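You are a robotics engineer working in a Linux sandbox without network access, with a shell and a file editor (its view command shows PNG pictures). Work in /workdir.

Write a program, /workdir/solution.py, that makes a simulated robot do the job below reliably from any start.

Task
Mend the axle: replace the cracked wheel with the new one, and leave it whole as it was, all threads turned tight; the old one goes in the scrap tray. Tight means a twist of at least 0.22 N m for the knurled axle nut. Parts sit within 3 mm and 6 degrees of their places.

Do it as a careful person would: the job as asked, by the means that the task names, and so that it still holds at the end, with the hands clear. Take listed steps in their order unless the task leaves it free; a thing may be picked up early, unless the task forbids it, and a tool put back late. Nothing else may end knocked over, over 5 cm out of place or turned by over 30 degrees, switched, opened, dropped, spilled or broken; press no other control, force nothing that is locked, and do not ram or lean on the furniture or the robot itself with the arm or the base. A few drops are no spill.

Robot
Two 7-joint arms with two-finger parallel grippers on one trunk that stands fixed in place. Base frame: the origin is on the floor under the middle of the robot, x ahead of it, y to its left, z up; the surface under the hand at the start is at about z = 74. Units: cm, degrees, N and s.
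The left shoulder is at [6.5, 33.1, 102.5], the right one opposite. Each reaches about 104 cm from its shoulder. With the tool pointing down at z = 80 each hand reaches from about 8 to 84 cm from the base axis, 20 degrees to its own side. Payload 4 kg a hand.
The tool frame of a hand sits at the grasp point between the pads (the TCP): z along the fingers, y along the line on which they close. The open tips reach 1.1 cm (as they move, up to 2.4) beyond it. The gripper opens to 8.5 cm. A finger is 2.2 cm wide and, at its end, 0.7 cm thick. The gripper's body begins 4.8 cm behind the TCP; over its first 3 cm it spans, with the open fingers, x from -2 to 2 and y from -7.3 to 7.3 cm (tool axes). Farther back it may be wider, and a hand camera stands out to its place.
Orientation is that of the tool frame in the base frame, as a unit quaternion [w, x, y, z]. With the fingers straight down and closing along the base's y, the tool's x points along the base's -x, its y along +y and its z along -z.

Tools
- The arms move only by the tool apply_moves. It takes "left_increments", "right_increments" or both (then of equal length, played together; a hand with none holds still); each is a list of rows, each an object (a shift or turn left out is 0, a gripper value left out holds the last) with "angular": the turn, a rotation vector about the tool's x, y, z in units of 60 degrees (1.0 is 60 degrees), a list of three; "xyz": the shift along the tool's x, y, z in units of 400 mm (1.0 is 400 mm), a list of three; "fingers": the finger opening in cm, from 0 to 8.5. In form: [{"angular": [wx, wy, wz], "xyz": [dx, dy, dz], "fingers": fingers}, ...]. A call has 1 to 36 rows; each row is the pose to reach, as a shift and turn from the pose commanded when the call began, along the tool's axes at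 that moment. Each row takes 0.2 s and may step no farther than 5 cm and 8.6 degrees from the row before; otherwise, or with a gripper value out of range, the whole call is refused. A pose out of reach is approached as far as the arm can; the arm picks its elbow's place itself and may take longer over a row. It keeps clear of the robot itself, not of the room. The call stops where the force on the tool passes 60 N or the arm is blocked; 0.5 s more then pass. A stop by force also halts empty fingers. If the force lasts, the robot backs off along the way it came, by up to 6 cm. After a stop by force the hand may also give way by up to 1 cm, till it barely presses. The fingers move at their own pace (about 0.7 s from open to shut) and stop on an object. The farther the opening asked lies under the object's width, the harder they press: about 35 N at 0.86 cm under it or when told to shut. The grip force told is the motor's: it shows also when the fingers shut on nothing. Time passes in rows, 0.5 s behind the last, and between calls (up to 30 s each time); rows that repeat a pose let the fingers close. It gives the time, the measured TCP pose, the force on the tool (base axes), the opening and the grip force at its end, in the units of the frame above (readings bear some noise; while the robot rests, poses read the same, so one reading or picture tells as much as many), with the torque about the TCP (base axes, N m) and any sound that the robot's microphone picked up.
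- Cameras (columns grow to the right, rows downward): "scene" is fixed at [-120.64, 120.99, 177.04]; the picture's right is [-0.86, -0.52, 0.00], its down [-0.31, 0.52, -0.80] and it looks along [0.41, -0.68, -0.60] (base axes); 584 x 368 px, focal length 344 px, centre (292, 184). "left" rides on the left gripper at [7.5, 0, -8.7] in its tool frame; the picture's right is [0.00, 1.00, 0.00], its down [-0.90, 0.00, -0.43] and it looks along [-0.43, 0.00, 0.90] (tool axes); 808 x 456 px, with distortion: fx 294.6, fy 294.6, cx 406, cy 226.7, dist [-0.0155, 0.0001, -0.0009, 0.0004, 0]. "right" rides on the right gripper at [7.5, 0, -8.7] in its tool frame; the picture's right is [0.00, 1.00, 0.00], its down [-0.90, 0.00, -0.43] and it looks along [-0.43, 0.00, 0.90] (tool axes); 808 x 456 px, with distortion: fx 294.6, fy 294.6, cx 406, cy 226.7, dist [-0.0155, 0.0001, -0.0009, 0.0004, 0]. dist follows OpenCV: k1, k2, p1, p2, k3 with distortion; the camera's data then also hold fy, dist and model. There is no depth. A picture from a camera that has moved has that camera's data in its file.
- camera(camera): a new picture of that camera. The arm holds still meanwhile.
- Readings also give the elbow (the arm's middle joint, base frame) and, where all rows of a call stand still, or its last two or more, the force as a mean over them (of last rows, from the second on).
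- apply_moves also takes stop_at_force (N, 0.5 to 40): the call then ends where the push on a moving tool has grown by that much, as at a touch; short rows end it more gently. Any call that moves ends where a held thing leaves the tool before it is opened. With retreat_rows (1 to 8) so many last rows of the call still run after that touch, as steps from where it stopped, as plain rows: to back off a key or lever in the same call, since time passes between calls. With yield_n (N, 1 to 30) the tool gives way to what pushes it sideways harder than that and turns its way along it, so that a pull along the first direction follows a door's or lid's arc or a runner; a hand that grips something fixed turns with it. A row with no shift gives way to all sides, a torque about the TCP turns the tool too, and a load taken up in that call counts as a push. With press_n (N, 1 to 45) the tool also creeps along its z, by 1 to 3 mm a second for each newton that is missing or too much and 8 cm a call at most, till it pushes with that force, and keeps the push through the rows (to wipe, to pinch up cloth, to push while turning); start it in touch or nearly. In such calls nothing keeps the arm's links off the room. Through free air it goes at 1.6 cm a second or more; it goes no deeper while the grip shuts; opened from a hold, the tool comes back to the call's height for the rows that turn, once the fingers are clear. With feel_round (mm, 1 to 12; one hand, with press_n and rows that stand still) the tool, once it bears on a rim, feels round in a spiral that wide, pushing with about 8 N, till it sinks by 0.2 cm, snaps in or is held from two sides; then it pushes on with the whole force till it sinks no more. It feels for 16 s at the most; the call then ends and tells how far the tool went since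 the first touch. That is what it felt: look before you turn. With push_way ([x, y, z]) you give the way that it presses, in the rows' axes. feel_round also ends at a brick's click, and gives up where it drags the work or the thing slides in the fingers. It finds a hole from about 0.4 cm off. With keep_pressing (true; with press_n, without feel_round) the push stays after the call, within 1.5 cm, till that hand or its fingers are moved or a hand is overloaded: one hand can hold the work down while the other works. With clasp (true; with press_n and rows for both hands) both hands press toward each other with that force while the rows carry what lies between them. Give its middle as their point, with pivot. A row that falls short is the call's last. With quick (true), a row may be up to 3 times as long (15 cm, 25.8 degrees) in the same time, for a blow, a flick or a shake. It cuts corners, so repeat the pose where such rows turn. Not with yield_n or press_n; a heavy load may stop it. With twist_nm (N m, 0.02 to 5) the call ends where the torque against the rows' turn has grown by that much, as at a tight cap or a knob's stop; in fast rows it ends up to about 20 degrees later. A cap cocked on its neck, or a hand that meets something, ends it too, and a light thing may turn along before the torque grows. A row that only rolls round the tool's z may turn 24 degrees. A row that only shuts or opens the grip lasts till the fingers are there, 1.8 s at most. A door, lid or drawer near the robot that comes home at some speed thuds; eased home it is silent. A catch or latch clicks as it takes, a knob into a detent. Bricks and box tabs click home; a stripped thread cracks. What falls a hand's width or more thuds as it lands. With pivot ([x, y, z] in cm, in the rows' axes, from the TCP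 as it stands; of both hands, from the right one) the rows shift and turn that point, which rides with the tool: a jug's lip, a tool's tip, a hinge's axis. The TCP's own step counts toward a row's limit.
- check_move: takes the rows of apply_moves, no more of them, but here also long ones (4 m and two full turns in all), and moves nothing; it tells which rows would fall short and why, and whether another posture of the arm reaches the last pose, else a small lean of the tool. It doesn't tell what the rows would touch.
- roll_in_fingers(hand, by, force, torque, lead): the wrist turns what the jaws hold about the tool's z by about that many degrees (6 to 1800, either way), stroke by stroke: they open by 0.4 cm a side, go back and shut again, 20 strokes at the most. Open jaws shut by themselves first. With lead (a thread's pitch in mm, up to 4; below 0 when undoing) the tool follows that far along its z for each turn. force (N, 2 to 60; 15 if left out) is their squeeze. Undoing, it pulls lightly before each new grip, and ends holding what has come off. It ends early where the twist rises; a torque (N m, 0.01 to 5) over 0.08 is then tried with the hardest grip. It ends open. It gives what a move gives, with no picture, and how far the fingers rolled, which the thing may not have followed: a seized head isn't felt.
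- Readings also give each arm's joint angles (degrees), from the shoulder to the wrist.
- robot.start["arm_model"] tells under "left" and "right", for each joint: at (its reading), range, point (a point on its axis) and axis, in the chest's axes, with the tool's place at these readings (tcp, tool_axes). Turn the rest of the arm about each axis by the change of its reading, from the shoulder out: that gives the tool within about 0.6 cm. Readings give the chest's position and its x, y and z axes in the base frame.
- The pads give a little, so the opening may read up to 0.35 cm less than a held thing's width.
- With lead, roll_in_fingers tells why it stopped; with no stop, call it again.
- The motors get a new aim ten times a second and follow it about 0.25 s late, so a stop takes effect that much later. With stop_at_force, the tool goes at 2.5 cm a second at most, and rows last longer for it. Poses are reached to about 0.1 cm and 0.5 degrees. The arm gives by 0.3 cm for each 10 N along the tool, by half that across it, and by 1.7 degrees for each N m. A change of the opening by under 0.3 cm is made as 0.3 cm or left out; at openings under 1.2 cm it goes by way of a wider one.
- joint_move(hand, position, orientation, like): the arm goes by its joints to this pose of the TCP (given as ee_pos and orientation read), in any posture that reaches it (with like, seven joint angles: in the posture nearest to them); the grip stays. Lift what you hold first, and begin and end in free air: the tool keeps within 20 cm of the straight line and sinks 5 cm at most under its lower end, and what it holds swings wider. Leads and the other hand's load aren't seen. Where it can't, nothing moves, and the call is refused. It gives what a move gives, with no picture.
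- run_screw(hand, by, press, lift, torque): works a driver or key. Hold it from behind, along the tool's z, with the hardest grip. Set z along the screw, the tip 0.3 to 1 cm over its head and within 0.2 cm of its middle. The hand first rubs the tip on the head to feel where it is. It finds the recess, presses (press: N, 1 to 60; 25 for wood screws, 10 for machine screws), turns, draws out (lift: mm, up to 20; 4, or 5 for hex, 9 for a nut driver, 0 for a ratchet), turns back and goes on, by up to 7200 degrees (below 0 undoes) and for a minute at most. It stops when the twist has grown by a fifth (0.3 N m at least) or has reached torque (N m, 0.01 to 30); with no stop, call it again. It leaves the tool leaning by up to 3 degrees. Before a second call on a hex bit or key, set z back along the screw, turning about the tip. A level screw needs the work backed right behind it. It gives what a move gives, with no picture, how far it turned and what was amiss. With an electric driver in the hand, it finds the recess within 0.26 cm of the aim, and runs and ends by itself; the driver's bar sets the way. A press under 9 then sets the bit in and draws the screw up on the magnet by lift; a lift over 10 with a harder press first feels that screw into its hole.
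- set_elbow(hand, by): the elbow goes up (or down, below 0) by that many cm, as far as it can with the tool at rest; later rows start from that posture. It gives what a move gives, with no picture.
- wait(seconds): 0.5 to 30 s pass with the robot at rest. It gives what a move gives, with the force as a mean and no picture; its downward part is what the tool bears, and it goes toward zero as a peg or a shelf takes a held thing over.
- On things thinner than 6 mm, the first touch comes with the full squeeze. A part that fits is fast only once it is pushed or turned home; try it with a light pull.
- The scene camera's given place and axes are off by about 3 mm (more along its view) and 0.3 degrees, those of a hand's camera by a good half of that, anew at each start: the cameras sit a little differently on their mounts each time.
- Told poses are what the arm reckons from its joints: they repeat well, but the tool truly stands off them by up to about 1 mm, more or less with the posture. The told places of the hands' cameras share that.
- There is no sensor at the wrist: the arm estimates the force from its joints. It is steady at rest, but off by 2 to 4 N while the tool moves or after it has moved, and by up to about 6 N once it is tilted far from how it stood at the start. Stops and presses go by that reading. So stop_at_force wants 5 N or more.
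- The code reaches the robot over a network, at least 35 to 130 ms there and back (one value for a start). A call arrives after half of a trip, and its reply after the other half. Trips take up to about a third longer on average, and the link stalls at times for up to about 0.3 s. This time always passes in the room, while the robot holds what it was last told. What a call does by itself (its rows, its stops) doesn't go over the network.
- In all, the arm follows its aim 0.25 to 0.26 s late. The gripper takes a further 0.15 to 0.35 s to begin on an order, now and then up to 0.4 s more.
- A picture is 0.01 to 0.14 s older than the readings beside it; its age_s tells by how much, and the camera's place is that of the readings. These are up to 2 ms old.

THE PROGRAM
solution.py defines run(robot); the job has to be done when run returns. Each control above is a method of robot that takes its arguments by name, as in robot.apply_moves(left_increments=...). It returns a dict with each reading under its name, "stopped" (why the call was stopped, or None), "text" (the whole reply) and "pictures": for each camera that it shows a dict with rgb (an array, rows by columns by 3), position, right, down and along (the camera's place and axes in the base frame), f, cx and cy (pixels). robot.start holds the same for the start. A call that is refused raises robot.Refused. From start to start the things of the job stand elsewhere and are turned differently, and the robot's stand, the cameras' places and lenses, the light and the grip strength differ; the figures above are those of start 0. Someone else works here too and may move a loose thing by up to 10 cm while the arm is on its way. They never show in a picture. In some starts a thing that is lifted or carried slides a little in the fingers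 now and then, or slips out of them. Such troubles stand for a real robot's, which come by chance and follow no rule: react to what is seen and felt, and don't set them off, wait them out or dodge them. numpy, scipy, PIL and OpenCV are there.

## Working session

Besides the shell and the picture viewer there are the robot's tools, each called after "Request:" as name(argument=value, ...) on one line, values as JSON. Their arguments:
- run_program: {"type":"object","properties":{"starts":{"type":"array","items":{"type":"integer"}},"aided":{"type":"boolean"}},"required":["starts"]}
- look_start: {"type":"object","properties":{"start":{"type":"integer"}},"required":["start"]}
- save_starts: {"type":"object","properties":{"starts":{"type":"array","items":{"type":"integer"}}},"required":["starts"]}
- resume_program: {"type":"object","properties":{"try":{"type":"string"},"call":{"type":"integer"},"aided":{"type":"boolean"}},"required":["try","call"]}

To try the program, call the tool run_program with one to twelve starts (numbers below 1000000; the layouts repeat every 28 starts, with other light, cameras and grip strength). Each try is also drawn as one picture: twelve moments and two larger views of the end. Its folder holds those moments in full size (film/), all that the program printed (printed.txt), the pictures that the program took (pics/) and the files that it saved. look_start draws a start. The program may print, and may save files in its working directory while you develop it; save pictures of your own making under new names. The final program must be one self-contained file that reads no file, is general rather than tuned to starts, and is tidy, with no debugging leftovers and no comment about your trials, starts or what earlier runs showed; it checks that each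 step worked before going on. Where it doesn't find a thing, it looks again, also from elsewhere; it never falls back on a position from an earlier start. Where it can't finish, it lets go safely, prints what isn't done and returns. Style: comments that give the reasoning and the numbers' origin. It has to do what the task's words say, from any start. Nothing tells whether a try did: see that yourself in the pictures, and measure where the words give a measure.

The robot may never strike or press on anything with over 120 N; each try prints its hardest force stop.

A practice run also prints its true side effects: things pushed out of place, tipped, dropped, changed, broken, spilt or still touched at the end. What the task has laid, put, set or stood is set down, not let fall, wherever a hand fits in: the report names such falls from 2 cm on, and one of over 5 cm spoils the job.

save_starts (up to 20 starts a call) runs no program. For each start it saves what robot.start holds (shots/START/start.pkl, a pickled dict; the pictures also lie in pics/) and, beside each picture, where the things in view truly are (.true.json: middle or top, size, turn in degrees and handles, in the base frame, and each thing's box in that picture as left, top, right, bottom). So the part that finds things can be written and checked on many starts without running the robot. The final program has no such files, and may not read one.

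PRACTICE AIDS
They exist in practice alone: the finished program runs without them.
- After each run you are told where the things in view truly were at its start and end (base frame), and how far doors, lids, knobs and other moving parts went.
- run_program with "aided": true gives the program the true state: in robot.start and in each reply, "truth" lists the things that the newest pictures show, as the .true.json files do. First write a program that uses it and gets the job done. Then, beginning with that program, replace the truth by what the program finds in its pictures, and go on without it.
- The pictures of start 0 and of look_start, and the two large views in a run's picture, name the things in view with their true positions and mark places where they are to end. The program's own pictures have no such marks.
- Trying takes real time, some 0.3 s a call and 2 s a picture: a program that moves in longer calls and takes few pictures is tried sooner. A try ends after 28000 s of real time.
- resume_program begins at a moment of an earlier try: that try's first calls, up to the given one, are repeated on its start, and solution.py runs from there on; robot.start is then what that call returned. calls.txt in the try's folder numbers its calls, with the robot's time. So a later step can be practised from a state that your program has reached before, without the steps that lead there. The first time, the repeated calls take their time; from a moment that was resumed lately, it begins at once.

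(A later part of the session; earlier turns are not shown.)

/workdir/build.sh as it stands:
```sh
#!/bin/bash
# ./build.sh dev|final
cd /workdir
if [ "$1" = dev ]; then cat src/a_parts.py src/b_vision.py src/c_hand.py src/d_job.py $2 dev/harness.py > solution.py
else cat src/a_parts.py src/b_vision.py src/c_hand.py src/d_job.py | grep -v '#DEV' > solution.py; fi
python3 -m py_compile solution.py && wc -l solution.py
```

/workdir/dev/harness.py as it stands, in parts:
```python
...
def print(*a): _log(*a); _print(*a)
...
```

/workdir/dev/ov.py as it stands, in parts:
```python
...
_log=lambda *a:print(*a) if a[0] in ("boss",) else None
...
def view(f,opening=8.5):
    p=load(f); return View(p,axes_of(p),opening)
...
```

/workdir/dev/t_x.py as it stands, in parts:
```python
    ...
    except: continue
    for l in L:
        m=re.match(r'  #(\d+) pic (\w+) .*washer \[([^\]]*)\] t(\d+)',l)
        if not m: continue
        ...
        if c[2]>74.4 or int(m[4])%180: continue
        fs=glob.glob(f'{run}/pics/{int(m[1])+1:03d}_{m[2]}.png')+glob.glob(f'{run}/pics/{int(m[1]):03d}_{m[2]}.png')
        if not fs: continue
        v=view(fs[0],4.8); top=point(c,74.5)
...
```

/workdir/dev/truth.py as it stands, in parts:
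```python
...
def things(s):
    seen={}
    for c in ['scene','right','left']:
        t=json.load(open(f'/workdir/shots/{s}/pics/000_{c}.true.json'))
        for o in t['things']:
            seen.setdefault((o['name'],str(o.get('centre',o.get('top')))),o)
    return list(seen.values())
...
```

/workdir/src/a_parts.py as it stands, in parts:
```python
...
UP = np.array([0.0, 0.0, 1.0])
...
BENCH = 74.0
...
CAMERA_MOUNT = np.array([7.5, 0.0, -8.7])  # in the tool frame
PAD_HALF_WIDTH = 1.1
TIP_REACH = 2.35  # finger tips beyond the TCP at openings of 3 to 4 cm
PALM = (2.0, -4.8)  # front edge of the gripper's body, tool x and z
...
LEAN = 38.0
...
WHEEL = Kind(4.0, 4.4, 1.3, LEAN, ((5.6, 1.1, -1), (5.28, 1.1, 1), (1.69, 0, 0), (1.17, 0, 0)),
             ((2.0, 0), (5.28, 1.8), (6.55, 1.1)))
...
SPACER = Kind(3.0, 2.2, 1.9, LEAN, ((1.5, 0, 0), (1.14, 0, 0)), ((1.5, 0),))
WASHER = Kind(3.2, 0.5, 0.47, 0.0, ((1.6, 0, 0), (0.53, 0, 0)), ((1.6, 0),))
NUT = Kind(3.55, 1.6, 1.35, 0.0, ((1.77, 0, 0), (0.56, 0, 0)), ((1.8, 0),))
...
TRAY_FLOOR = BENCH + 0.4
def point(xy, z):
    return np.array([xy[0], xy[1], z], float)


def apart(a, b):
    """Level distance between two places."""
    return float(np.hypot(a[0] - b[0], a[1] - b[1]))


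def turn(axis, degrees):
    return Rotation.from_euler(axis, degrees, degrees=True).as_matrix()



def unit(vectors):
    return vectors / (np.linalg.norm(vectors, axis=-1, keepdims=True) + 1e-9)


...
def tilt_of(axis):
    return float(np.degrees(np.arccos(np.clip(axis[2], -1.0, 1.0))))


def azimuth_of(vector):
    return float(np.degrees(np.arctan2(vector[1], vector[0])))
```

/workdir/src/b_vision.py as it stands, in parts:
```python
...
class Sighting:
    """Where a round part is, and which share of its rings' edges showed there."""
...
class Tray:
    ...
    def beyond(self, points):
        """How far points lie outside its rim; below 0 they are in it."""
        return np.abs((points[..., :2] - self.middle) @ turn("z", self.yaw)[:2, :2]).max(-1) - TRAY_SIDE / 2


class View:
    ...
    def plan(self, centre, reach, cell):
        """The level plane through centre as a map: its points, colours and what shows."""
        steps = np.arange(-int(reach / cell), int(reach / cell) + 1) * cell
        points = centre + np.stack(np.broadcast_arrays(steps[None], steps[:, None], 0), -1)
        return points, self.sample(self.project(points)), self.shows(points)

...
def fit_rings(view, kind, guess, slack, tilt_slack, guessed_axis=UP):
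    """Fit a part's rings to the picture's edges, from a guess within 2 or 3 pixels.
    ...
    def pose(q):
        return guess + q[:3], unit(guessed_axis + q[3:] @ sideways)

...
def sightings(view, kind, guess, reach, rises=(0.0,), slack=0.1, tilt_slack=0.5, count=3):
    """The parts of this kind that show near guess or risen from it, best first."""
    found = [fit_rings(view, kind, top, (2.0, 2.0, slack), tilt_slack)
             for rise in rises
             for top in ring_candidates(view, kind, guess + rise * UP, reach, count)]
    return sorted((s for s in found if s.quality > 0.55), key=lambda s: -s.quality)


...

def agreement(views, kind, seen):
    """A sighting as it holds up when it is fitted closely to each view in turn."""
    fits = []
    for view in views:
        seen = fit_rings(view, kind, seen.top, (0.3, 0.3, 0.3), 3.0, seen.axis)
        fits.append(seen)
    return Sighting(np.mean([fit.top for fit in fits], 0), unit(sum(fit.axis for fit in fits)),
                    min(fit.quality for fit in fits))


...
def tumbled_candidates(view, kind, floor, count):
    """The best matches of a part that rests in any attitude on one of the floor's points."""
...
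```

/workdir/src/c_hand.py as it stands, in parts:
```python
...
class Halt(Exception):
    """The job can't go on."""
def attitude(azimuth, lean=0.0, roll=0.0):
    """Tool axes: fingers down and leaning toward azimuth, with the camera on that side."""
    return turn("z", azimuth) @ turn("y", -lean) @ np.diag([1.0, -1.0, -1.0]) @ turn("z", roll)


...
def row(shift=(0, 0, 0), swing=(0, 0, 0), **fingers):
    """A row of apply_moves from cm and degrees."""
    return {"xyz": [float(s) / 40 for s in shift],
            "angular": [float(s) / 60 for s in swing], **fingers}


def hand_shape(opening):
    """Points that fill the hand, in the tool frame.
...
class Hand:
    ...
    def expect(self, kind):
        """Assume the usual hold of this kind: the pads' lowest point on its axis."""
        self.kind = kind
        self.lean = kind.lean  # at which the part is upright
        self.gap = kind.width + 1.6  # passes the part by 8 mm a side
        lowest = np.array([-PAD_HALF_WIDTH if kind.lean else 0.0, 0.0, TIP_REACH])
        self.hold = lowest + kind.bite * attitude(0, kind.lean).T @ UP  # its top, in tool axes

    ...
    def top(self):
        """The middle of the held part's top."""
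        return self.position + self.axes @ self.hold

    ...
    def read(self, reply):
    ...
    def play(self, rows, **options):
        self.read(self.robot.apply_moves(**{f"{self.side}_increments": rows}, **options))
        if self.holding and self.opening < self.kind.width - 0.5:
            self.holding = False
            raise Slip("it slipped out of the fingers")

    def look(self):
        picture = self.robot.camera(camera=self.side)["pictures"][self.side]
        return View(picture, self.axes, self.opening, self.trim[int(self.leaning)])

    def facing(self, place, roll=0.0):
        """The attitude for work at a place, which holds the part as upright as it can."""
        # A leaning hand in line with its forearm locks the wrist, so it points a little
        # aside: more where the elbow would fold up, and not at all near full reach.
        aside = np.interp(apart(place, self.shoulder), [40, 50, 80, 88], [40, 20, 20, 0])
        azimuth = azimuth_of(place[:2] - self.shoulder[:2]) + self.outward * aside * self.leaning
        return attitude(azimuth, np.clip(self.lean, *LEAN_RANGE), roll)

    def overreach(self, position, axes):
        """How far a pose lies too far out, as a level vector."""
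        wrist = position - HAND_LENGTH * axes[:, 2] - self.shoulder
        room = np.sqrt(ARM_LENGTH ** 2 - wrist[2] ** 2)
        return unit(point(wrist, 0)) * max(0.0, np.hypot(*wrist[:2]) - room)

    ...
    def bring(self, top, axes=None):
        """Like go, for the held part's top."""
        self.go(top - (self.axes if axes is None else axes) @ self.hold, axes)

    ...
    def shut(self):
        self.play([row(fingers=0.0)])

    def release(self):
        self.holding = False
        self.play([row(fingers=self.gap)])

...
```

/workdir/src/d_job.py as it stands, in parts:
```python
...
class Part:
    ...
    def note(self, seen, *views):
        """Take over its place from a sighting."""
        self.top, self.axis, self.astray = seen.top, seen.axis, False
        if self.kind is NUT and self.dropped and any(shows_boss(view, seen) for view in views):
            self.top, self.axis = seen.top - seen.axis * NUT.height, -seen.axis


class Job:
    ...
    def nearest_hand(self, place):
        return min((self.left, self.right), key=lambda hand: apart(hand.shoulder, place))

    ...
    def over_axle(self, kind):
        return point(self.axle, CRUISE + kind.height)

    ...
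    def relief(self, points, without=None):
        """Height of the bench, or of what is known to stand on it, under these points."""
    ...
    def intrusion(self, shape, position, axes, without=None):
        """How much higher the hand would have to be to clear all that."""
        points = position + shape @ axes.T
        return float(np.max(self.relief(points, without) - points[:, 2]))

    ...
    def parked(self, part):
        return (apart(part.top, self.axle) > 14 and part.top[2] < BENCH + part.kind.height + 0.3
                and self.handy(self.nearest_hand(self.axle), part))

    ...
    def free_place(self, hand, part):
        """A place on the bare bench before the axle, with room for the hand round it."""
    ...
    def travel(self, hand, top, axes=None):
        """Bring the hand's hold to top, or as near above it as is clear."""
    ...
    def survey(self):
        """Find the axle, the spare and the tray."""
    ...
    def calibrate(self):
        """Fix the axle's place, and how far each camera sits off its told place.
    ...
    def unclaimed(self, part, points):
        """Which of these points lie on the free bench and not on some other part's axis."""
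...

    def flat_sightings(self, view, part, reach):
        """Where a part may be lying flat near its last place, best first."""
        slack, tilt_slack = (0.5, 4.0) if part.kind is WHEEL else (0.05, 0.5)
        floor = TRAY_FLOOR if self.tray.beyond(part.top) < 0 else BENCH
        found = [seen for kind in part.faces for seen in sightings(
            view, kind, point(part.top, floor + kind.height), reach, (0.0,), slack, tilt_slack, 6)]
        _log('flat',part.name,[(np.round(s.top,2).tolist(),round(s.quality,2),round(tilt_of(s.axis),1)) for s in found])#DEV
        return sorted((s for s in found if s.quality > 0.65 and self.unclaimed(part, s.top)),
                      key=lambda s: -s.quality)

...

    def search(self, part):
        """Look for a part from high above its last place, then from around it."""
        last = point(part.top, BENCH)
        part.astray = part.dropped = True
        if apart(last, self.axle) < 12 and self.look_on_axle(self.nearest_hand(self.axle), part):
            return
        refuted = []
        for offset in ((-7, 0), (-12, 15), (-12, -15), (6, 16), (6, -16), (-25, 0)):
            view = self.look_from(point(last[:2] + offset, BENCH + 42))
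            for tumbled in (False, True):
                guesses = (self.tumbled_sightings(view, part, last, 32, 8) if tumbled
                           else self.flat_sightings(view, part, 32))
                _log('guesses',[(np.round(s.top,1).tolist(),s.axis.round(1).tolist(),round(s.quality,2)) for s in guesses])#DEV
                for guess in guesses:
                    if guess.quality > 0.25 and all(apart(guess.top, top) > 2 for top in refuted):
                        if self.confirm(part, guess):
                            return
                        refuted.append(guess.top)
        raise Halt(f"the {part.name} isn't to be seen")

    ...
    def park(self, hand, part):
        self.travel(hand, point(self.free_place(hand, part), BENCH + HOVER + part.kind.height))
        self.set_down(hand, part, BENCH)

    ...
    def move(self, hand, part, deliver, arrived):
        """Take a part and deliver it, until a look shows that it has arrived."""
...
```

```bash
cd /workdir && python3 - <<'E'
s=open('dev/t_x.py').read()
s=s.replace("""    for l in L:
""","""    files=[f for f in sorted(glob.glob(run+'/pics/*.png')) if '/000_' not in f]
    for l,f in zip([l for l in L if re.match(r'  #\\d+ pic',l)],files):
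""").replace("""        fs=glob.glob(f'{run}/pics/{int(m[1])+1:03d}_{m[2]}.png')+glob.glob(f'{run}/pics/{int(m[1]):03d}_{m[2]}.png')
""","        fs=[f]\n")
open('dev/t_x.py','w').write(s)
E
python3 dev/t_x.py
```

```text
/015_start18 73 d17 0.69 [0.55 0.61 0.64] [1.56 1.61 1.66]
/015_start18 184 d17 0.72 [0.55 0.62 0.65] [1.56 1.61 1.65]
/015_start24 70 d17 0.76 [0.52 0.59 0.64] [1.54 1.58 1.61]
s/015_start4 71 d17 0.78 [0.54 0.57 0.62] [1.49 1.55 1.61]
s/015_start4 173 d17 0.76 [0.54 0.56 0.6 ] [1.5  1.54 1.61]
s/015_start9 73 d17 0.77 [0.54 0.59 0.64] [1.55 1.58 1.61]
s/021_start1 72 d17 0.9 [0.52 0.57 0.61] [1.57 1.59 1.62]
s/021_start1 174 d17 0.86 [0.51 0.56 0.62] [1.57 1.6  1.62]
s/021_start1 186 d26 0.77 [0.59 0.63 0.65] [1.54 1.58 1.61]
s/021_start1 190 d28 0.94 [0.56 0.6  0.64] [1.53 1.56 1.61]
/021_start15 74 d17 0.6 [0.6  0.63 0.67] [1.55 1.59 1.63]
/021_start15 80 d26 0.82 [0.59 0.62 0.64] [1.54 1.57 1.6 ]
/021_start15 112 d26 0.77 [0.6  0.63 0.65] [1.54 1.56 1.59]
/021_start24 69 d17 0.93 [0.53 0.55 0.59] [1.53 1.57 1.62]
/021_start24 192 d17 0.99 [0.52 0.55 0.59] [1.54 1.57 1.6 ]
s/021_start9 73 d17 0.81 [0.55 0.59 0.64] [1.54 1.59 1.62]
s/021_start9 177 d17 0.78 [0.55 0.6  0.64] [1.55 1.58 1.62]
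```

View /workdir/dev/a.png

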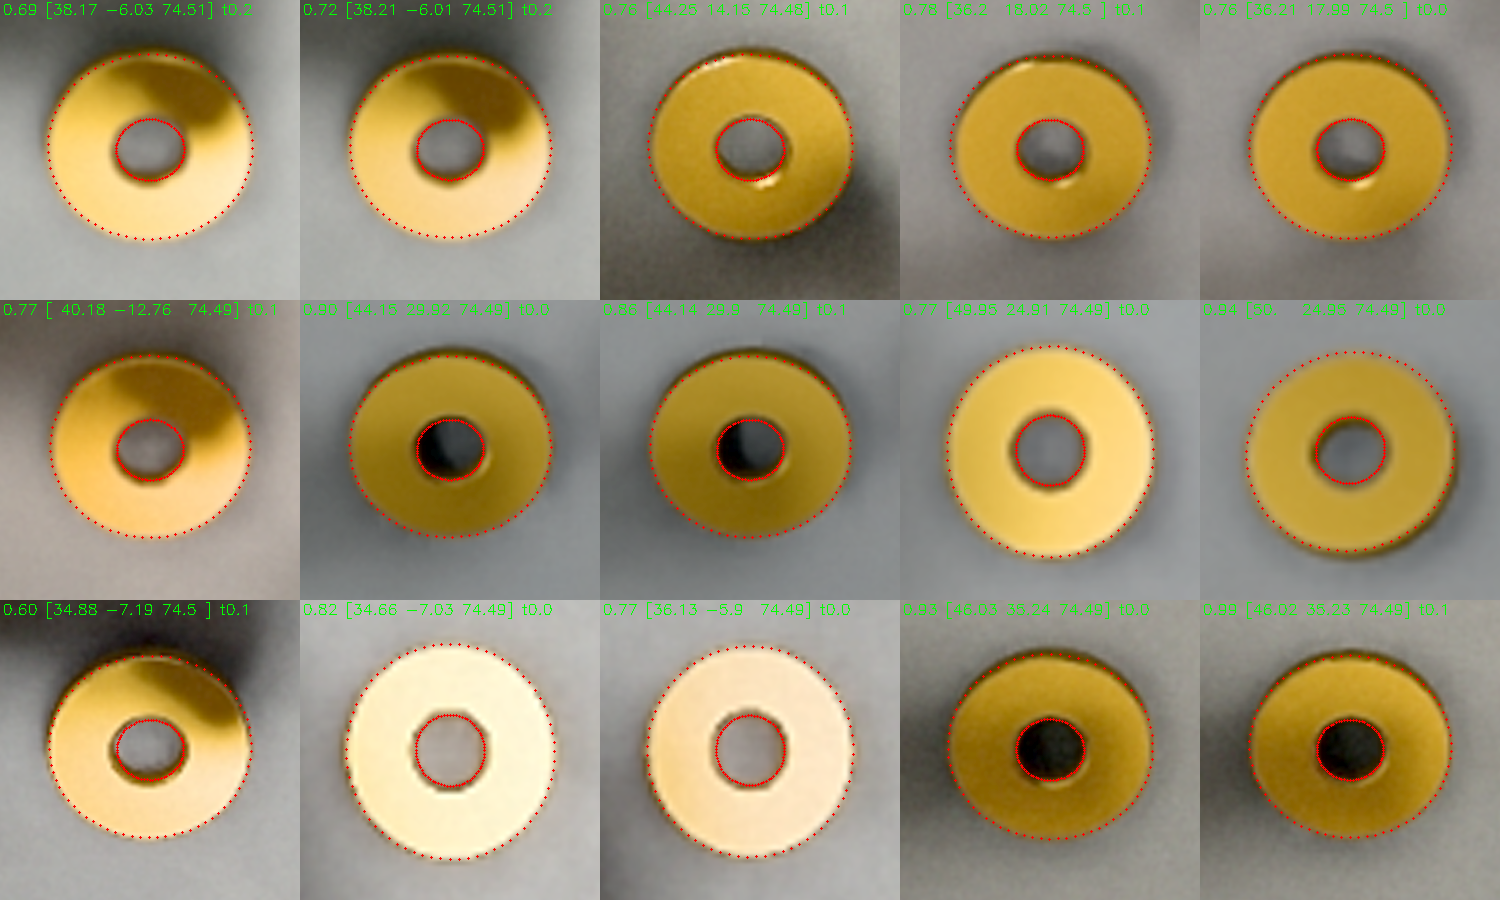

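```bash
cd /workdir && python3 - <<'E'
s=open('src/a_parts.py').read()
s=s.replace("((1.6, 0, 0), (0.53, 0, 0))","((1.58, 0, 0), (0.59, 0, 0))")
s=s.replace("PAD_HALF_WIDTH = 1.1\n","CLEAR_SIGHT = np.array([-0.31, 0.0, 0.95])  # midway between the fingers and the picture's top\nPAD_HALF_WIDTH = 1.1\n")
open('src/a_parts.py','w').write(s)

s=open('src/d_job.py').read()
old=s[s.index("    def flat_sightings(self, view, part, reach):"):s.index("    def search(self, part):")]
new='''    def in_sight(self, eye, points, part):
        """Which points aren't hidden from an eye by the other things."""
        rays = [points + share * (eye - points) for share in np.arange(0.05, 0.7, 0.05)]
        return np.all([self.relief(ray, part) < ray[..., 2] for ray in rays], 0)

    def flat_sightings(self, view, part, reach):
        """Where a part may be lying flat near its last place, best first."""
        slack, tilt_slack = (0.5, 4.0) if part.kind is WHEEL else (0.05, 0.5)
        floor = TRAY_FLOOR if self.tray.beyond(part.top) < 0 else BENCH
        found = [seen for kind in part.faces for seen in sightings(
            view, kind, point(part.top, floor + kind.height), reach, (0.0,), slack, tilt_slack, 6)]
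        _log('flat',part.name,[(np.round(s.top,2).tolist(),round(s.quality,2),round(tilt_of(s.axis),1)) for s in found])#DEV
        # Chance edges reach 0.7, which is enough only just where the part was left.
        return sorted((s for s in found if self.unclaimed(part, s.top)
                       and s.quality > (0.6 if apart(s.top, part.top) < 1 else 0.75)),
                      key=lambda s: -s.quality)

    def tumbled_sightings(self, view, part, centre, reach, count):
        """Where a fallen part may be lying in any attitude, on the bench or on a wheel."""
        step = max(1.5 * (view.origin[2] - centre[2]) / view.picture["f"], 0.05 * part.kind.radius)
        floor = view.plan(centre, reach, step)[0].reshape(-1, 3)
        floor[:, 2] = self.relief(floor, part)
        middles = floor + part.kind.height / 2 * UP
        shows = (view.shows(middles) & self.unclaimed(part, floor)
                 & self.in_sight(view.origin, middles, part))
        return tumbled_candidates(view, part.kind, floor[shows], count) if shows.any() else []

    def close_looks(self, part, guess):
        """Pictures of a guess's face, each from a side 25 degrees or more off the last."""
        hand = self.nearest_hand(guess.top)
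        hand.expect(WHEEL)
        shape, poses = hand_shape(hand.gap), []
        for lean, aside, roll in product((0, 20, LEAN), (-35, 35), (-100, -50, 0, 50, 100)):
            axes = attitude(azimuth_of(guess.top - hand.shoulder) + aside, lean, roll)
            back = -axes @ CLEAR_SIGHT
            eye = guess.top + (20 + 2 * part.kind.radius) * back
            position = eye - axes @ CAMERA_MOUNT
            cost = (lean / 100 + abs(roll) / 500 - 2 * back @ guess.axis
                    + 5 * (not self.in_sight(eye, guess.top, part))
                    + np.linalg.norm(hand.overreach(position, axes))
                    + max(0.0, self.intrusion(shape, position, axes, part)))
            poses.append((cost, back, position - hand.overreach(position, axes), axes))
        last = np.zeros(3)
        for _ in range(2):
            _, last, position, axes = min((pose for pose in poses if pose[1] @ last < 0.9),
                                          key=lambda pose: pose[0])
            self.travel(hand, position + axes @ hand.hold, axes)
            yield hand.look()

    def confirm(self, part, guess):
        """Whether two close looks agree on the part near a guess.

        One picture wouldn't do, since it shows a ring the same at either of two tilts.
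        """
        looks = self.close_looks(part, guess)
        first, found = next(looks), []
        for near, kind in product(self.tumbled_sightings(first, part, guess.top, 3, 6), part.faces):
            seen = fit_rings(first, kind, near.top, (2.0, 2.0, 0.4), 10.0, near.axis)
            # Seen nearly edge-on, rings fit any straight edge.
            if seen.quality > 0.65 and seen.axis @ unit(first.origin - seen.top) > 0.5:
                found.append((kind, seen))
        _log('confirm',guess.top.round(1),guess.axis.round(2),round(guess.quality,2),'->',[(np.round(s.top,2).tolist(),s.axis.round(2).tolist(),round(s.quality,2)) for _,s in sorted(found,key=lambda s:-s[1].quality)[:3]])#DEV
        if not found:
            return False
        views = (next(looks), first)
        best = max((agreement(views, kind, seen, 0.3, 3.0) for kind, seen in found),
                   key=lambda s: s.quality)
        # Most things come to lie flat, so that is believed where it fits nearly as well.
        middle = best.top - best.axis * part.kind.height / 2
        level = Sighting(point(middle, self.relief(middle, part) + part.kind.height), UP, 0.0)
        level = max((agreement(views, kind, level, 0.02, 0.1) for kind in part.faces),
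                    key=lambda s: s.quality)
        _log('agreed',best.top.round(2),best.axis.round(2),round(best.quality,2),'level',level.top.round(2),round(level.quality,2))#DEV
        if level.quality > best.quality - 0.08:
            best = level
        if best.quality < 0.72 or not self.unclaimed(part, best.top):
            return False
        part.note(best, *views)
        return True

'''
s=s.replace(old,new)
old=s[s.index("                    if guess.quality > 0.25 and all"):s.index('        raise Halt(f"the {part.name} isn\'t to be seen")')]
new='''                    # A good match gets a second chance, from the next viewpoint.
                    chances = sum(guess.quality > level for level in (0.45, 0.7))
                    if sum(apart(guess.top, top) < 2 for top in refuted) < chances:
                        if self.confirm(part, guess):
                            return
                        refuted.append(guess.top)
                        break
'''
s=s.replace(old,new)
open('src/d_job.py','w').write(s)

s=open('src/b_vision.py').read()
s=s.replace("def agreement(views, kind, seen):","def agreement(views, kind, seen, slack, tilt_slack):")
s=s.replace("(0.3, 0.3, 0.3), 3.0, seen.axis)","(0.3, 0.3, slack), tilt_slack, seen.axis)")
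open('src/b_vision.py','w').write(s)
E
python3 dev/t_x.py | awk '{print $4}' | tr '\n' ' '
sed -n '/def search/,/def locate/p' src/d_job.py
# where real slips happened so far
for d in runs/01[2-6]_start* runs/021_*; do grep -B1 -h 'held thing left' $d/log.txt 2>/dev/null | sed 's/@@.*//' | grep -E '^  #' | awk -v d=$d '{print d, $0}' | sed -E 's/ F \[.*\] w/ w/; s/J \[[^]]*\]//; s/\((left|right) hand\).*//' | cut -c6-130; done
```

```text
0.91 0.97 1.0 0.99 0.99 1.0 0.98 0.99 1.0 1.0 0.97 1.0 1.0 0.92 0.97 1.0 1.0     def search(self, part):
        """Look for a part from high above its last place, then from around it."""
        last = point(part.top, BENCH)
        part.astray = part.dropped = True
        if apart(last, self.axle) < 12 and self.look_on_axle(self.nearest_hand(self.axle), part):
            return
        refuted = []
        for offset in ((-7, 0), (-12, 15), (-12, -15), (6, 16), (6, -16), (-25, 0)):
            view = self.look_from(point(last[:2] + offset, BENCH + 42))
            for tumbled in (False, True):
                guesses = (self.tumbled_sightings(view, part, last, 32, 8) if tumbled
                           else self.flat_sightings(view, part, 32))
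                _log('guesses',[(np.round(s.top,1).tolist(),s.axis.round(1).tolist(),round(s.quality,2)) for s in guesses])#DEV
                for guess in guesses:
                    # A good match gets a second chance, from the next viewpoint.
                    chances = sum(guess.quality > level for level in (0.45, 0.7))
                    if sum(apart(guess.top, top) < 2 for top in refuted) < chances:
                        if self.confirm(part, guess):
                            return
                        refuted.append(guess.top)
                        break
        raise Halt(f"the {part.name} isn't to be seen")

    def locate(self, hand, part):
015_start18   #80 t236 r n1  [64.45, -7.99, 94.46] w 4.0 g 33.6   
015_start18   #81 t238 r n16 {'stop_at_force': 15.0} [64.46, -7.98, 98.84] w 0.0 g 26.9  STOP stopped in row 9 
015_start24   #78 t243 l n8  [62.41, 8.1, 102.37] w 3.92 g 44.2   
015_start24   #79 t245 l n8  [62.51, 8.16, 82.14] w 2.76 g 1.6  STOP stopped in row 8 
015_start24   #92 t272 l n12  [46.47, 1.18, 102.41] w 2.97 g 44.6   
015_start24   #93 t275 l n9  [46.54, 1.22, 81.64] w 0.0 g 36.1  STOP stopped in row 8 
015_start4   #94 t262 l n10  [34.51, -3.76, 102.41] w 2.96 g 41.3   
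015_start4   #95 t265 l n9  [34.54, -3.63, 87.04] w 0.0 g 30.8  STOP stopped in row 6 
015_start9   #148 t377 r n9  [49.45, 13.76, 102.44] w 3.0 g 35.9   
015_start9   #149 t379 r n10  [57.86, -8.82, 102.29] w 0.0 g 28.8  STOP stopped in row 8 
016_start13   #48 t178 l n18  [64.98, 11.96, 97.33] w 3.57 g 38.1   
016_start13   #49 t180 l n11 {'stop_at_force': 7.0} [64.99, 11.93, 98.77] w 0.0 g 28.2  STOP stopped in row 8 
016_start3   #51 t187 r n11 {'stop_at_force': 7.0} [65.03, -8.07, 99.41] w 3.56 g 36.0   
016_start3   #52 t188 r n2  [65.0, -8.06, 102.41] w 2.16 g 1.8  STOP stopped in row 2 
016_start5   #48 t178 l n18  [59.96, 6.97, 97.27] w 3.56 g 30.2   
016_start5   #49 t179 l n11 {'stop_at_force': 7.0} [60.01, 6.95, 98.58] w 2.48 g 0.2  STOP stopped in row 8 
021_start1   #178 t429 l n9  [43.95, 30.13, 99.12] w 3.12 g 32.1   
021_start1   #179 t430 l n10  [53.86, 21.62, 99.19] w 0.0 g 25.1  STOP stopped in row 5 
021_start1   #227 t511 l n1  [40.1, 17.08, 76.57] w 3.51 g 31.8   
021_start1   #228 t513 l n9  [40.22, 17.04, 90.97] w 0.0 g 26.0  STOP stopped in row 6 
021_start24   #77 t240 l n17 {'stop_at_force': 15.0} [69.5, 26.92, 102.47] w 3.92 g 44.3   
021_start24   #78 t243 l n10  [52.48, 5.08, 102.3] w 2.87 g 0.1  STOP stopped in row 10 
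021_start24   #129 t352 l n1  [59.88, 44.88, 79.58] w 3.95 g 44.3   
021_start24   #130 t353 l n9  [59.94, 44.93, 90.28] w 0.0 g 31.1  STOP stopped in row 5 
021_start9   #197 t460 r n1  [41.86, -30.89, 76.63] w 3.51 g 34.9   
021_start9   #198 t462 r n9  [41.86, -30.99, 91.92] w 1.31 g 2.3  STOP stopped in row 6 
```

```bash
cd /workdir && sed -i 's/# A good match gets a second chance, from the next viewpoint./# A good match gets a second chance./' src/d_job.py && cat > dev/x_drops.py <<'E'

# ---- experiment: let parts fall on purpose, to exercise the recovery
PLAN=(3,3,2,3)
def run(robot):
    job=Job(robot); job.survey(); job.calibrate()
    rng=np.random.default_rng(int(abs(job.spare.top[0]*1000+job.spare.top[1]*77))%100000)
    hand=job.nearest_hand(job.axle)
    def drop(hand,part):
        place=job.free_place(hand,part); over=job.over_axle(part.kind)
        job.travel(hand,over)
        u=rng.random(); tilt=rng.uniform(0,10)*rng.choice([-1,1])
        if u<0.15:
            mode='tip'; hand.bring(over+np.append(rng.normal(0,0.3,2),0),hand.axes@turn('y',tilt*0.5))
            hand.holding=False; hand.release()
        else:
            if u<0.8:
                mode='path'; a=over.copy(); b=point(place,over[2]); j=rng.integers(0,4)
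                if rng.random()<0.5: a,b=b,a; j=rng.integers(1,6)
            else:
                mode='vert'; a=point(place,over[2]); b=point(place,BENCH+part.kind.height+4); j=rng.integers(0,4)
            hand.bring(a,hand.facing(a)@turn('y',tilt))
            sh=hand.axes.T@(b-hand.top); n=12; t=np.arange(1,n+1)/n
            hand.holding=False
            hand.play([row(sh*s,**({'fingers':hand.gap+1} if i>=j else {})) for i,s in enumerate(t*t*(3-2*t)) if i<j+6])
        print('DROP',part.name,mode,hand.top.round(1))
        hand.holding=True; hand.shut()
    try:
      for part,N in zip(job.stack[:2:-1],PLAN):
        for k in range(N):
            todo=[1]
            def deliver(h,p):
                if todo: todo.pop(); drop(h,p)
                else: job.park(h,p)
            job.move(hand,part,deliver,lambda p: not todo and job.parked(p))
            print('  recovered',robot.n)
            if robot.n>750: return
        job.move(hand,part,job.park,job.parked)
    except Halt as e: print('HALT',e)
E
./build.sh dev dev/x_drops.py
```

```text
1413 solution.py
```

Request:
run_program(starts=[2,7,14,21], aided=true)

```text
start 2: the program ran to its end; ended at 908 s after 373 calls; force stops 0; side effects: none; picture: runs/022_start2/film.png
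truly, at the start (base frame, cm): wheel middle [65.0, -8.0, 77.8], turned -90.0 degrees; wheel middle [68.9, 26.0, 76.2], turned 75.0 degrees; wheel middle [65.0, -8.0, 91.0], turned -90.0 degrees; brass axle washer middle [65.0, -8.0, 93.4], turned -90.0 degrees; knurled axle nut middle [65.0, -8.0, 94.5], turned -90.0 degrees; cracked wheel middle [65.0, -8.0, 84.4], turned -90.0 degrees; scrap tray top [88.5, -27.6, 74.4], turned -92.0 degrees
truly, at the end (base frame, cm): wheel middle [65.0, -8.0, 77.8], turned -90.0 degrees; wheel middle [68.9, 26.0, 76.2], turned 75.0 degrees; wheel middle [65.0, -8.0, 91.0], turned -89.0 degrees; brass axle washer middle [58.5, -9.5, 74.6], turned -104.0 degrees; knurled axle nut middle [50.5, -29.5, 74.8], turned -26.0 degrees; cracked wheel middle [65.0, -8.0, 84.4], turned -89.0 degrees; scrap tray top [88.5, -27.6, 74.4], turned -92.0 degrees
DROP nut path [ 49.9 -23.1  98.4]
nut: it slipped out of the fingers
  recovered 86
nut: the fingers missed it
nut: the right arm doesn't reach there
nut: the right arm doesn't reach there
nut: the right arm doesn't reach there
nut: the right arm doesn't reach there
nut: the right arm doesn't reach there
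nut: the right arm doesn't reach there
nut: the right arm doesn't reach there
nut: the right arm doesn't reach there
nut: the right arm doesn't reach there
nut: the right arm doesn't reach there
DROP nut path [ 60.5 -12.6  98.3]
nut: it slipped out of the fingers
  recovered 324
nut: it slipped out of the fingers
  recovered 343
DROP washer path [ 43.9 -11.3  97.3]
washer: it slipped out of the fingers
HALT neither hand can get at the washer
calls 373 real 466

start 7: the program ran to its end; ended at 400 s after 145 calls; force stops 0; side effects: none; picture: runs/022_start7/film.png
truly, at the start (base frame, cm): wheel middle [65.0, 12.0, 77.8], turned -90.0 degrees; wheel middle [69.7, 29.0, 76.2], turned 154.0 degrees; wheel middle [65.0, 12.0, 91.0], turned -90.0 degrees; brass axle washer middle [65.0, 12.0, 93.4], turned -90.0 degrees; knurled axle nut middle [65.0, 12.0, 94.5], turned -90.0 degrees; cracked wheel middle [65.0, 12.0, 84.4], turned -90.0 degrees; scrap tray top [82.6, -21.0, 74.4], turned -90.0 degrees
truly, at the end (base frame, cm): wheel middle [65.0, 12.0, 77.8], turned -90.0 degrees; wheel middle [69.7, 29.0, 76.2], turned 154.0 degrees; axle spacer middle [65.0, 12.0, 87.7], turned -89.0 degrees; wheel middle [65.0, 12.0, 91.0], turned -89.0 degrees; brass axle washer middle [65.0, 12.0, 93.4], turned -89.0 degrees; knurled axle nut middle [80.1, 20.7, 75.8], turned -1.0 degrees; cracked wheel middle [65.0, 12.0, 84.4], turned -89.0 degrees; scrap tray top [82.6, -21.0, 74.4], turned -90.0 degrees; axle leaflet middle [91.4, 30.4, 87.3], turned -91.0 degrees
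DROP nut path [64.6 12.3 98.3]
nut: it slipped out of the fingers
  recovered 89
DROP nut path [63.7 13.3 98.3]
nut: it slipped out of the fingers
nut: the left arm doesn't reach there
HALT neither hand can get at the nut
calls 145 real 218

start 14: the program ran to its end; ended at 423 s after 168 calls; force stops 0; side effects: axle nut was dropped, not set down; picture: runs/022_start14/film.png
truly, at the start (base frame, cm): wheel middle [60.0, 7.0, 77.8], turned -90.0 degrees; wheel middle [62.6, 27.2, 76.2], turned 73.0 degrees; wheel middle [60.0, 7.0, 91.0], turned -90.0 degrees; brass axle washer middle [60.0, 7.0, 93.4], turned -90.0 degrees; knurled axle nut middle [60.0, 7.0, 94.5], turned -90.0 degrees; cracked wheel middle [60.0, 7.0, 84.4], turned -90.0 degrees; scrap tray top [84.3, -16.9, 74.4], turned -124.0 degrees
truly, at the end (base frame, cm): wheel middle [60.0, 7.0, 77.8], turned -90.0 degrees; wheel middle [62.6, 27.2, 76.2], turned 73.0 degrees; wheel middle [60.0, 7.0, 91.0], turned -89.0 degrees; brass axle washer middle [57.8, 7.4, 92.9], turned -94.0 degrees; knurled axle nut middle [41.9, 25.1, 74.8], turned -100.0 degrees; cracked wheel middle [60.0, 7.0, 84.4], turned -89.0 degrees; scrap tray top [84.3, -16.9, 74.4], turned -124.0 degrees
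DROP nut vert [41.9 25.1 89. ]
nut: it slipped out of the fingers
  recovered 66
DROP nut vert [42.1 24.9 82.5]
nut: it slipped out of the fingers
  recovered 90
DROP nut path [57.3  9.9 98.3]
nut: it slipped out of the fingers
  recovered 135
DROP washer path [44.4  9.6 97.3]
washer: it slipped out of the fingers
HALT the washer isn't to be seen
calls 168 real 232

start 21: the program ran to its end; ended at 386 s after 160 calls; force stops 0; side effects: none; picture: runs/022_start21/film.png
truly, at the start (base frame, cm): wheel middle [60.0, -13.0, 77.8], turned -90.0 degrees; wheel middle [66.9, 21.0, 76.2], turned 173.0 degrees; wheel middle [60.0, -13.0, 91.0], turned -90.0 degrees; brass axle washer middle [60.0, -13.0, 93.4], turned -90.0 degrees; knurled axle nut middle [60.0, -13.0, 94.5], turned -90.0 degrees; cracked wheel middle [60.0, -13.0, 84.4], turned -90.0 degrees; scrap tray top [64.1, -32.9, 74.4], turned -91.0 degrees
truly, at the end (base frame, cm): wheel middle [60.0, -13.0, 77.8], turned -90.0 degrees; wheel middle [66.9, 21.0, 76.2], turned 173.0 degrees; wheel middle [60.0, -13.0, 91.0], turned -89.0 degrees; brass axle washer middle [60.0, -13.0, 93.4], turned -89.0 degrees; knurled axle nut middle [29.2, -30.3, 74.8], turned -158.0 degrees; cracked wheel middle [60.0, -13.0, 84.4], turned -89.0 degrees; scrap tray top [64.1, -32.9, 74.4], turned -91.0 degrees; scrap tray middle [64.1, -32.9, 75.4], turned -91.0 degrees; axle leaflet middle [86.8, -2.4, 87.3], turned -89.0 degrees
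DROP nut path [ 59.8 -13.4  98.3]
nut: it slipped out of the fingers
  recovered 94
DROP nut vert [ 42.1 -31.   82.6]
nut: it slipped out of the fingers
nut: the right arm doesn't reach there
nut: the right arm doesn't reach there
nut: the right arm doesn't reach there
nut: the right arm doesn't reach there
nut: the right arm doesn't reach there
nut: the right arm doesn't reach there
nut: the right arm doesn't reach there
nut: the right arm doesn't reach there
nut: the right arm doesn't reach there
nut: the right arm doesn't reach there
nut: the right arm doesn't reach there
nut: the right arm doesn't reach there
nut: the right arm doesn't reach there
nut: the right arm doesn't reach there
nut: the right arm doesn't reach there
nut: the right arm doesn't reach there
nut: the right arm doesn't reach there
nut: the right arm doesn't reach there
nut: the right arm doesn't reach there
HALT the nut couldn't be put in its place
calls 160 real 193
```

```bash
cd /workdir && cat > dev/s.sh <<'E'
#!/bin/bash
# story of a run: notes and the truth of one part at each picture
python3 - "$@" <<'P'
import sys,re
d=sys.argv[1]; key=sys.argv[2]; a=int(sys.argv[3]) if len(sys.argv)>3 else 0; b=int(sys.argv[4]) if len(sys.argv)>4 else 9999
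mv=len(sys.argv)>5
n=0; last=None; out=[]
for l in open(d+'/log.txt'):
    l=l.rstrip(); m=re.match(r'  #(\d+) ',l)
    if m: n=int(m[1])
    if not a<=n<=b: continue
    if m:
        t=' '.join(x.strip() for x in re.split(r'@@| \| |pic \w+',l)[1:] if x.strip().startswith(key))
        if ' pic ' in l: out.append('#%d pic %s'%(n,t if t!=last else '=')); last=t
        elif mv or 'STOP' in l: out.append(re.sub(r' T \[[^]]*\]','',l.split('@@')[0])[:190])
    else:
        l=re.sub(r'np.float\d+|array|[()]','',l); l=re.sub(r' +',' ',l).replace(', ',' ')
        if out and out[-1].startswith('#') and ' :: ' not in out[-1]: out[-1]+=' :: '+l[:150]
        else: out.append('   '+l[:150])
print('\n'.join(out))
P
E
chmod +x dev/s.sh; dev/s.sh runs/022_start14 nut 85 136; dev/s.sh runs/022_start14 washer 140 170;  dev/s.sh runs/022_start7 nut 55 145
```

```text
#86 pic nut [42.7, 24.7, 74.8] t0 :: confirm [42.8 24.7 75.6] [-0. 0. 1.] 1.0 -> [[42.83 24.72 75.58] [-0.01 -0.0 1.0] 1.0 [42.86 24.74 75.71] [-0.07 0.05 1.0] 1.0 [42.87 24.74 75.75] [-0
#90 pic = :: agreed [42.73 24.7 75.41] [-0. 0. 1.] 1.0 level [42.75 24.68 75.6 ] 1.0
   boss [-0.2 1.7 2.1]
   boss [-0.3 0.1 0.7]
    recovered 90
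#94 pic = :: flat nut [[42.7 24.74 75.6] 0.97 0.0 [42.66 24.75 75.61] 0.8 0.1]
   boss [-1.8 -0.8 0.1]
   DROP nut path [57.3 9.9 98.3]
   nut: it slipped out of the fingers
#106 pic nut [48.7, 18.7, 74.8] t0 :: axle fits [[0.02 -0.01 0.64] 0.57 [-0.01 -0.0 0.87] 0.57 [-0.0 0.0 0.81] 0.56 [0.02 -0.0 1.27] 0.54]
   on axle nut None
#109 pic = :: flat nut [[68.26 6.13 75.6] 0.81 0.0 [68.76 5.14 75.6] 0.63 0.0]
   guesses [[68.3 6.1 75.6] [0.0 0.0 1.0] 0.81]
#112 pic = :: confirm [68.3 6.1 75.6] [0. 0. 1.] 0.81 -> []
   guesses [[48.7 18.6 76.3] [0.3 0.4 0.9] 0.65 [48.7 18.7 76.3] [0.5 0.0 0.9] 0.54 [79.7 31.7 81.9] [0.7 0.0 0.7] 0.5 [78.3 31.5 80.5] [-0.8 -0.3 -0.5] 
#116 pic = :: confirm [48.7 18.6 76.3] [0.25 0.43 0.87] 0.65 -> [[48.86 18.75 75.57] [-0.0 0.0 1.0] 1.0 [48.84 18.75 75.63] [0.05 0.02 1.0] 1.0 [48.9 18.77 75.71] [
#120 pic = :: agreed [48.78 18.8 75.49] [-0. 0.01 1. ] 1.0 level [48.79 18.81 75.6 ] 1.0
   boss [-0. 0.8 1.3]
   boss [-0.2 0.3 1.1]
   odd grip left 0.25 [48.79 18.81 76.6 ] [ 0. 0. -1.] [-0.06 -1. 0. ] 5.15 0
#135 pic nut [41.9, 25.1, 74.8] t0 :: flat nut [[41.9 25.22 75.6] 0.92 0.0 [41.86 25.23 75.6] 0.77 0.1]
   boss [-2.3 -1.6 -0.4]
    recovered 135
#140 pic washer [60.0, 7.0, 93.4] t0 :: axle fits [[0.04 -0.01 0.17] 0.89 [0.05 -0.02 0.13] 0.86 [-0.01 -0.02 0.24] 0.82 [0.0 -0.03 0.33] 0.74]
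   on axle washer [60.09 7.06 93.87] 0.89 1.0
   DROP washer path [44.4 9.6 97.3]
   washer: it slipped out of the fingers
#152 pic washer [57.8, 7.4, 92.9] t66 :: flat washer [[64.67 28.98 74.5] 0.7 0.0 [65.25 29.71 74.5] 0.68 0.0 [65.23 28.59 74.5] 0.67 0.0 [64.82 29.55 74.5] 0.65 0.0 [65.75 29.35 74.5] 0.64 0.
   guesses []
   guesses [[57.3 7.4 93.0] [-0.9 0.0 0.5] 0.35 [57.3 7.6 93.0] [-0.7 0.6 0.5] 0.3 [57.3 7.3 93.0] [-0.7 -0.6 0.5] 0.28 [57.0 7.5 93.0] [-1.0 0.1 0.0] 0.
#154 pic = :: flat washer [[64.41 27.43 74.5] 0.74 0.0 [64.0 27.99 74.5] 0.66 0.0 [64.31 28.54 74.5] 0.66 0.0 [65.14 27.98 74.5] 0.63 0.0 [64.95 28.46 74.5] 0.61 0.
   guesses []
   guesses [[57.6 7.4 92.9] [0.3 0.7 0.7] 0.47 [57.5 7.4 93.0] [-0.2 0.9 0.5] 0.38 [76.3 -18.0 76.0] [-0.4 0.9 0.0] 0.35 [74.3 -15.7 78.4] [-0.4 0.9 0.0]
#156 pic = :: confirm [57.6 7.4 92.9] [0.27 0.65 0.71] 0.47 -> []
#159 pic = :: flat washer [[64.92 29.95 74.5] 0.63 0.0 [65.64 30.75 74.5] 0.63 0.0 [65.9 30.07 74.5] 0.6 0.0 [65.32 29.78 74.5] 0.6 0.0 [64.78 30.49 74.5] 0.57 0.0]
   guesses []
   guesses [[57.5 7.5 93.0] [-0.4 -0.7 0.5] 0.63 [57.4 7.6 93.0] [-0.8 -0.3 0.5] 0.58 [57.6 7.5 92.9] [-0.0 -0.7 0.7] 0.55 [57.4 7.7 93.0] [-0.8 0.3 0.5]
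#162 pic = :: flat washer [[63.48 27.55 74.5] 0.69 0.0 [64.39 27.28 74.5] 0.61 0.0]
   guesses []
   guesses [[75.0 -15.0 78.4] [-0.1 1.0 0.0] 0.27 [73.0 -17.6 78.0] [-0.5 0.0 0.9] 0.26 [72.9 -17.1 78.4] [0.0 1.0 0.0] 0.26 [73.1 -17.8 78.4] [0.0 1.0 0
#165 pic = :: flat washer [[63.22 30.11 74.5] 0.6 0.0 [63.69 29.89 74.5] 0.6 0.0 [63.67 30.96 74.5] 0.57 0.0]
   guesses []
   guesses [[57.6 7.5 93.0] [0.4 -0.7 0.5] 0.41 [58.2 26.7 78.2] [0.2 -0.9 0.5] 0.33 [58.5 27.3 77.8] [-0.3 -0.4 0.9] 0.33 [58.3 26.8 78.1] [-0.3 -0.7 0.
#168 pic = :: flat washer [[66.64 29.66 74.5] 0.69 0.0 [66.36 30.77 74.5] 0.64 0.0 [67.02 30.47 74.5] 0.64 0.1 [66.01 29.98 74.5] 0.63 0.0 [66.34 29.67 74.5] 0.61 0
   guesses []
   guesses [[57.4 7.5 93.0] [-0.4 -0.7 0.5] 0.36 [56.6 9.9 92.6] [-0.3 -0.4 0.9] 0.36 [56.2 9.8 93.0] [-1.0 -0.0 -0.0] 0.36 [55.7 9.6 93.0] [-1.0 -0.0 -0
   HALT the washer isn't to be seen
   DROP nut path [64.6 12.3 98.3]
   nut: it slipped out of the fingers
#61 pic nut [57.7, 19.2, 74.8] t0 :: axle fits [[-0.02 -0.02 0.2] 0.52 [0.01 0.01 0.63] 0.51 [0.01 0.01 0.77] 0.47 [-0.01 -0.01 0.04] 0.47]
   on axle nut None
#64 pic = :: flat nut [[57.73 19.15 75.6] 1.0 0.0 [57.73 19.17 75.6] 1.0 0.0]
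   guesses [[57.7 19.1 75.6] [0.0 0.0 1.0] 1.0 [57.7 19.2 75.6] [-0.0 0.0 1.0] 1.0]
#67 pic = :: confirm [57.7 19.1 75.6] [0. 0. 1.] 1.0 -> [[57.78 19.22 75.73] [-0.13 -0.12 0.98] 1.0 [57.78 19.21 75.78] [-0.06 -0.05 1.0] 1.0 [57.78 19.24 75.7] [-
#71 pic = :: agreed [57.8 19.26 75.61] [0.14 0.03 0.99] 1.0 level [57.8 19.25 75.6 ] 1.0
   boss [0. 0.2 0.5]
   boss [-0.2 0.1 0.5]
   odd grip left 0.62 [57.16 19.43 76.72] [ 0.59 -0.16 -0.79] [-0.26 -0.97 0. ] 5.15 38
#89 pic nut [45.9, -4.8, 74.8] t0 :: flat nut [[45.95 -4.76 75.6] 0.99 0.1 [45.91 -4.73 75.6] 0.83 0.1]
   boss [-1.2 -0.9 0.3]
    recovered 89
#90 pic = :: flat nut [[45.95 -4.71 75.6] 0.99 0.0 [45.93 -4.69 75.6] 0.84 0.0]
   boss [-1.3 -0.7 -0.4]
   DROP nut path [63.7 13.3 98.3]
   nut: it slipped out of the fingers
#101 pic nut [80.1, 20.7, 75.8] t90 :: axle fits [[-0.01 -0.04 0.26] 0.51 [0.0 0.01 0.72] 0.51 [-0.01 -0.0 0.37] 0.47 [0.01 -0.01 0.66] 0.44]
   on axle nut None
#104 pic = :: flat nut [[79.73 21.27 75.6] 0.69 0.0]
   guesses []
   guesses [[82.3 39.9 78.1] [-0.9 -0.0 -0.5] 0.54 [79.4 21.1 76.3] [-0.3 -0.4 0.9] 0.51 [85.1 39.3 82.8] [0.7 0.0 0.7] 0.49 [79.5 21.2 76.0] [-0.1 0.2 1
#107 pic nut [80.1, 20.7, 75.8] t90 nut [71.0, 73.0, 74.8] t0 :: confirm [82.3 39.9 78.1] [-0.87 -0. -0.5 ] 0.54 -> [[82.39 40.5 78.22] [-0.43 -0.17 0.89] 0.76 [82.35 40.48 78.37] [-0.97 0.24 0.0] 0.74 [82.21 40.47 
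   nut: the left arm doesn't reach there
#113 pic nut [80.1, 20.7, 75.8] t90 :: axle fits [[-0.0 -0.01 0.26] 0.56 [-0.0 0.0 0.71] 0.52 [0.02 0.01 0.63] 0.52 [-0.0 -0.01 0.41] 0.49]
   on axle nut None
#116 pic = :: flat nut [[79.76 21.31 75.6] 0.67 0.0 [72.58 11.66 75.6] 0.58 0.0]
   guesses []
   guesses [[85.0 39.4 82.7] [0.7 0.0 0.7] 0.53 [79.4 21.2 76.0] [-0.1 0.2 1.0] 0.48 [79.1 21.1 76.4] [-0.5 -0.5 0.7] 0.47 [82.1 40.1 77.4] [-0.8 -0.3 -0
#119 pic nut [80.1, 20.7, 75.8] t90 nut [71.0, 73.0, 74.8] t0 :: confirm [85. 39.4 82.7] [0.71 0. 0.71] 0.53 -> []
#122 pic nut [80.1, 20.7, 75.8] t90 :: flat nut [[76.33 -0.05 75.6] 0.67 0.0 [70.67 28.88 75.6] 0.64 0.0 [71.1 29.8 75.6] 0.62 0.0 [71.19 29.77 75.6] 0.6 0.0 [70.7 28.73 75.6] 0.59 0.0 [71.
   guesses []
   guesses [[82.1 40.3 77.4] [-0.8 -0.3 -0.5] 0.49 [84.4 40.3 81.0] [0.7 0.0 0.7] 0.46 [85.0 40.1 82.7] [0.7 0.0 0.7] 0.44 [83.5 40.5 78.8] [0.7 0.3 0.7]
#125 pic nut [80.1, 20.7, 75.8] t90 nut [71.0, 73.0, 74.8] t0 :: confirm [82.1 40.3 77.4] [-0.81 -0.3 -0.5 ] 0.49 -> []
#129 pic  :: flat nut [[75.05 -13.91 75.6] 0.6 0.0 [68.7 33.23 75.6] 0.58 0.0]
   guesses []
   guesses [[70.3 11.1 94.4] [-0.3 -0.4 0.9] 0.69 [70.2 11.0 94.5] [-0.7 -0.3 0.7] 0.66 [70.2 11.0 94.5] [-0.4 -0.7 0.5] 0.63 [70.7 11.3 93.9] [-0.9 -0.4
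#132 pic nut [80.1, 20.7, 75.8] t90 :: confirm [70.3 11.1 94.4] [-0.25 -0.43 0.87] 0.69 -> []
#134 pic = :: flat nut [[80.82 20.68 75.6] 0.62 0.0 [80.09 21.32 75.6] 0.63 0.0]
   guesses []
   guesses [[79.8 23.3 75.8] [-0.3 1.0 0.0] 0.46 [83.9 40.4 79.5] [0.8 0.3 0.5] 0.41 [79.4 23.1 75.8] [-0.3 1.0 0.0] 0.37 [79.9 21.2 76.4] [0.2 -0.9 0.5]
#137 pic = :: confirm [79.8 23.3 75.8] [-0.26 0.97 0. ] 0.46 -> [[80.14 21.85 76.11] [-0.26 -0.17 0.95] 0.86 [80.26 21.63 75.8] [-0.0 1.0 -0.05] 0.86 [79.96 22.37 7
#141 pic = :: agreed [80.27 21.58 75.79] [ 0. 1. -0.04] 0.76 level [80.2 20.89 75.6 ] 0.41
   boss [-2.8 -1. 0.3]
   boss [-0.8 -0.4 0.2]
   HALT neither hand can get at the nut
```

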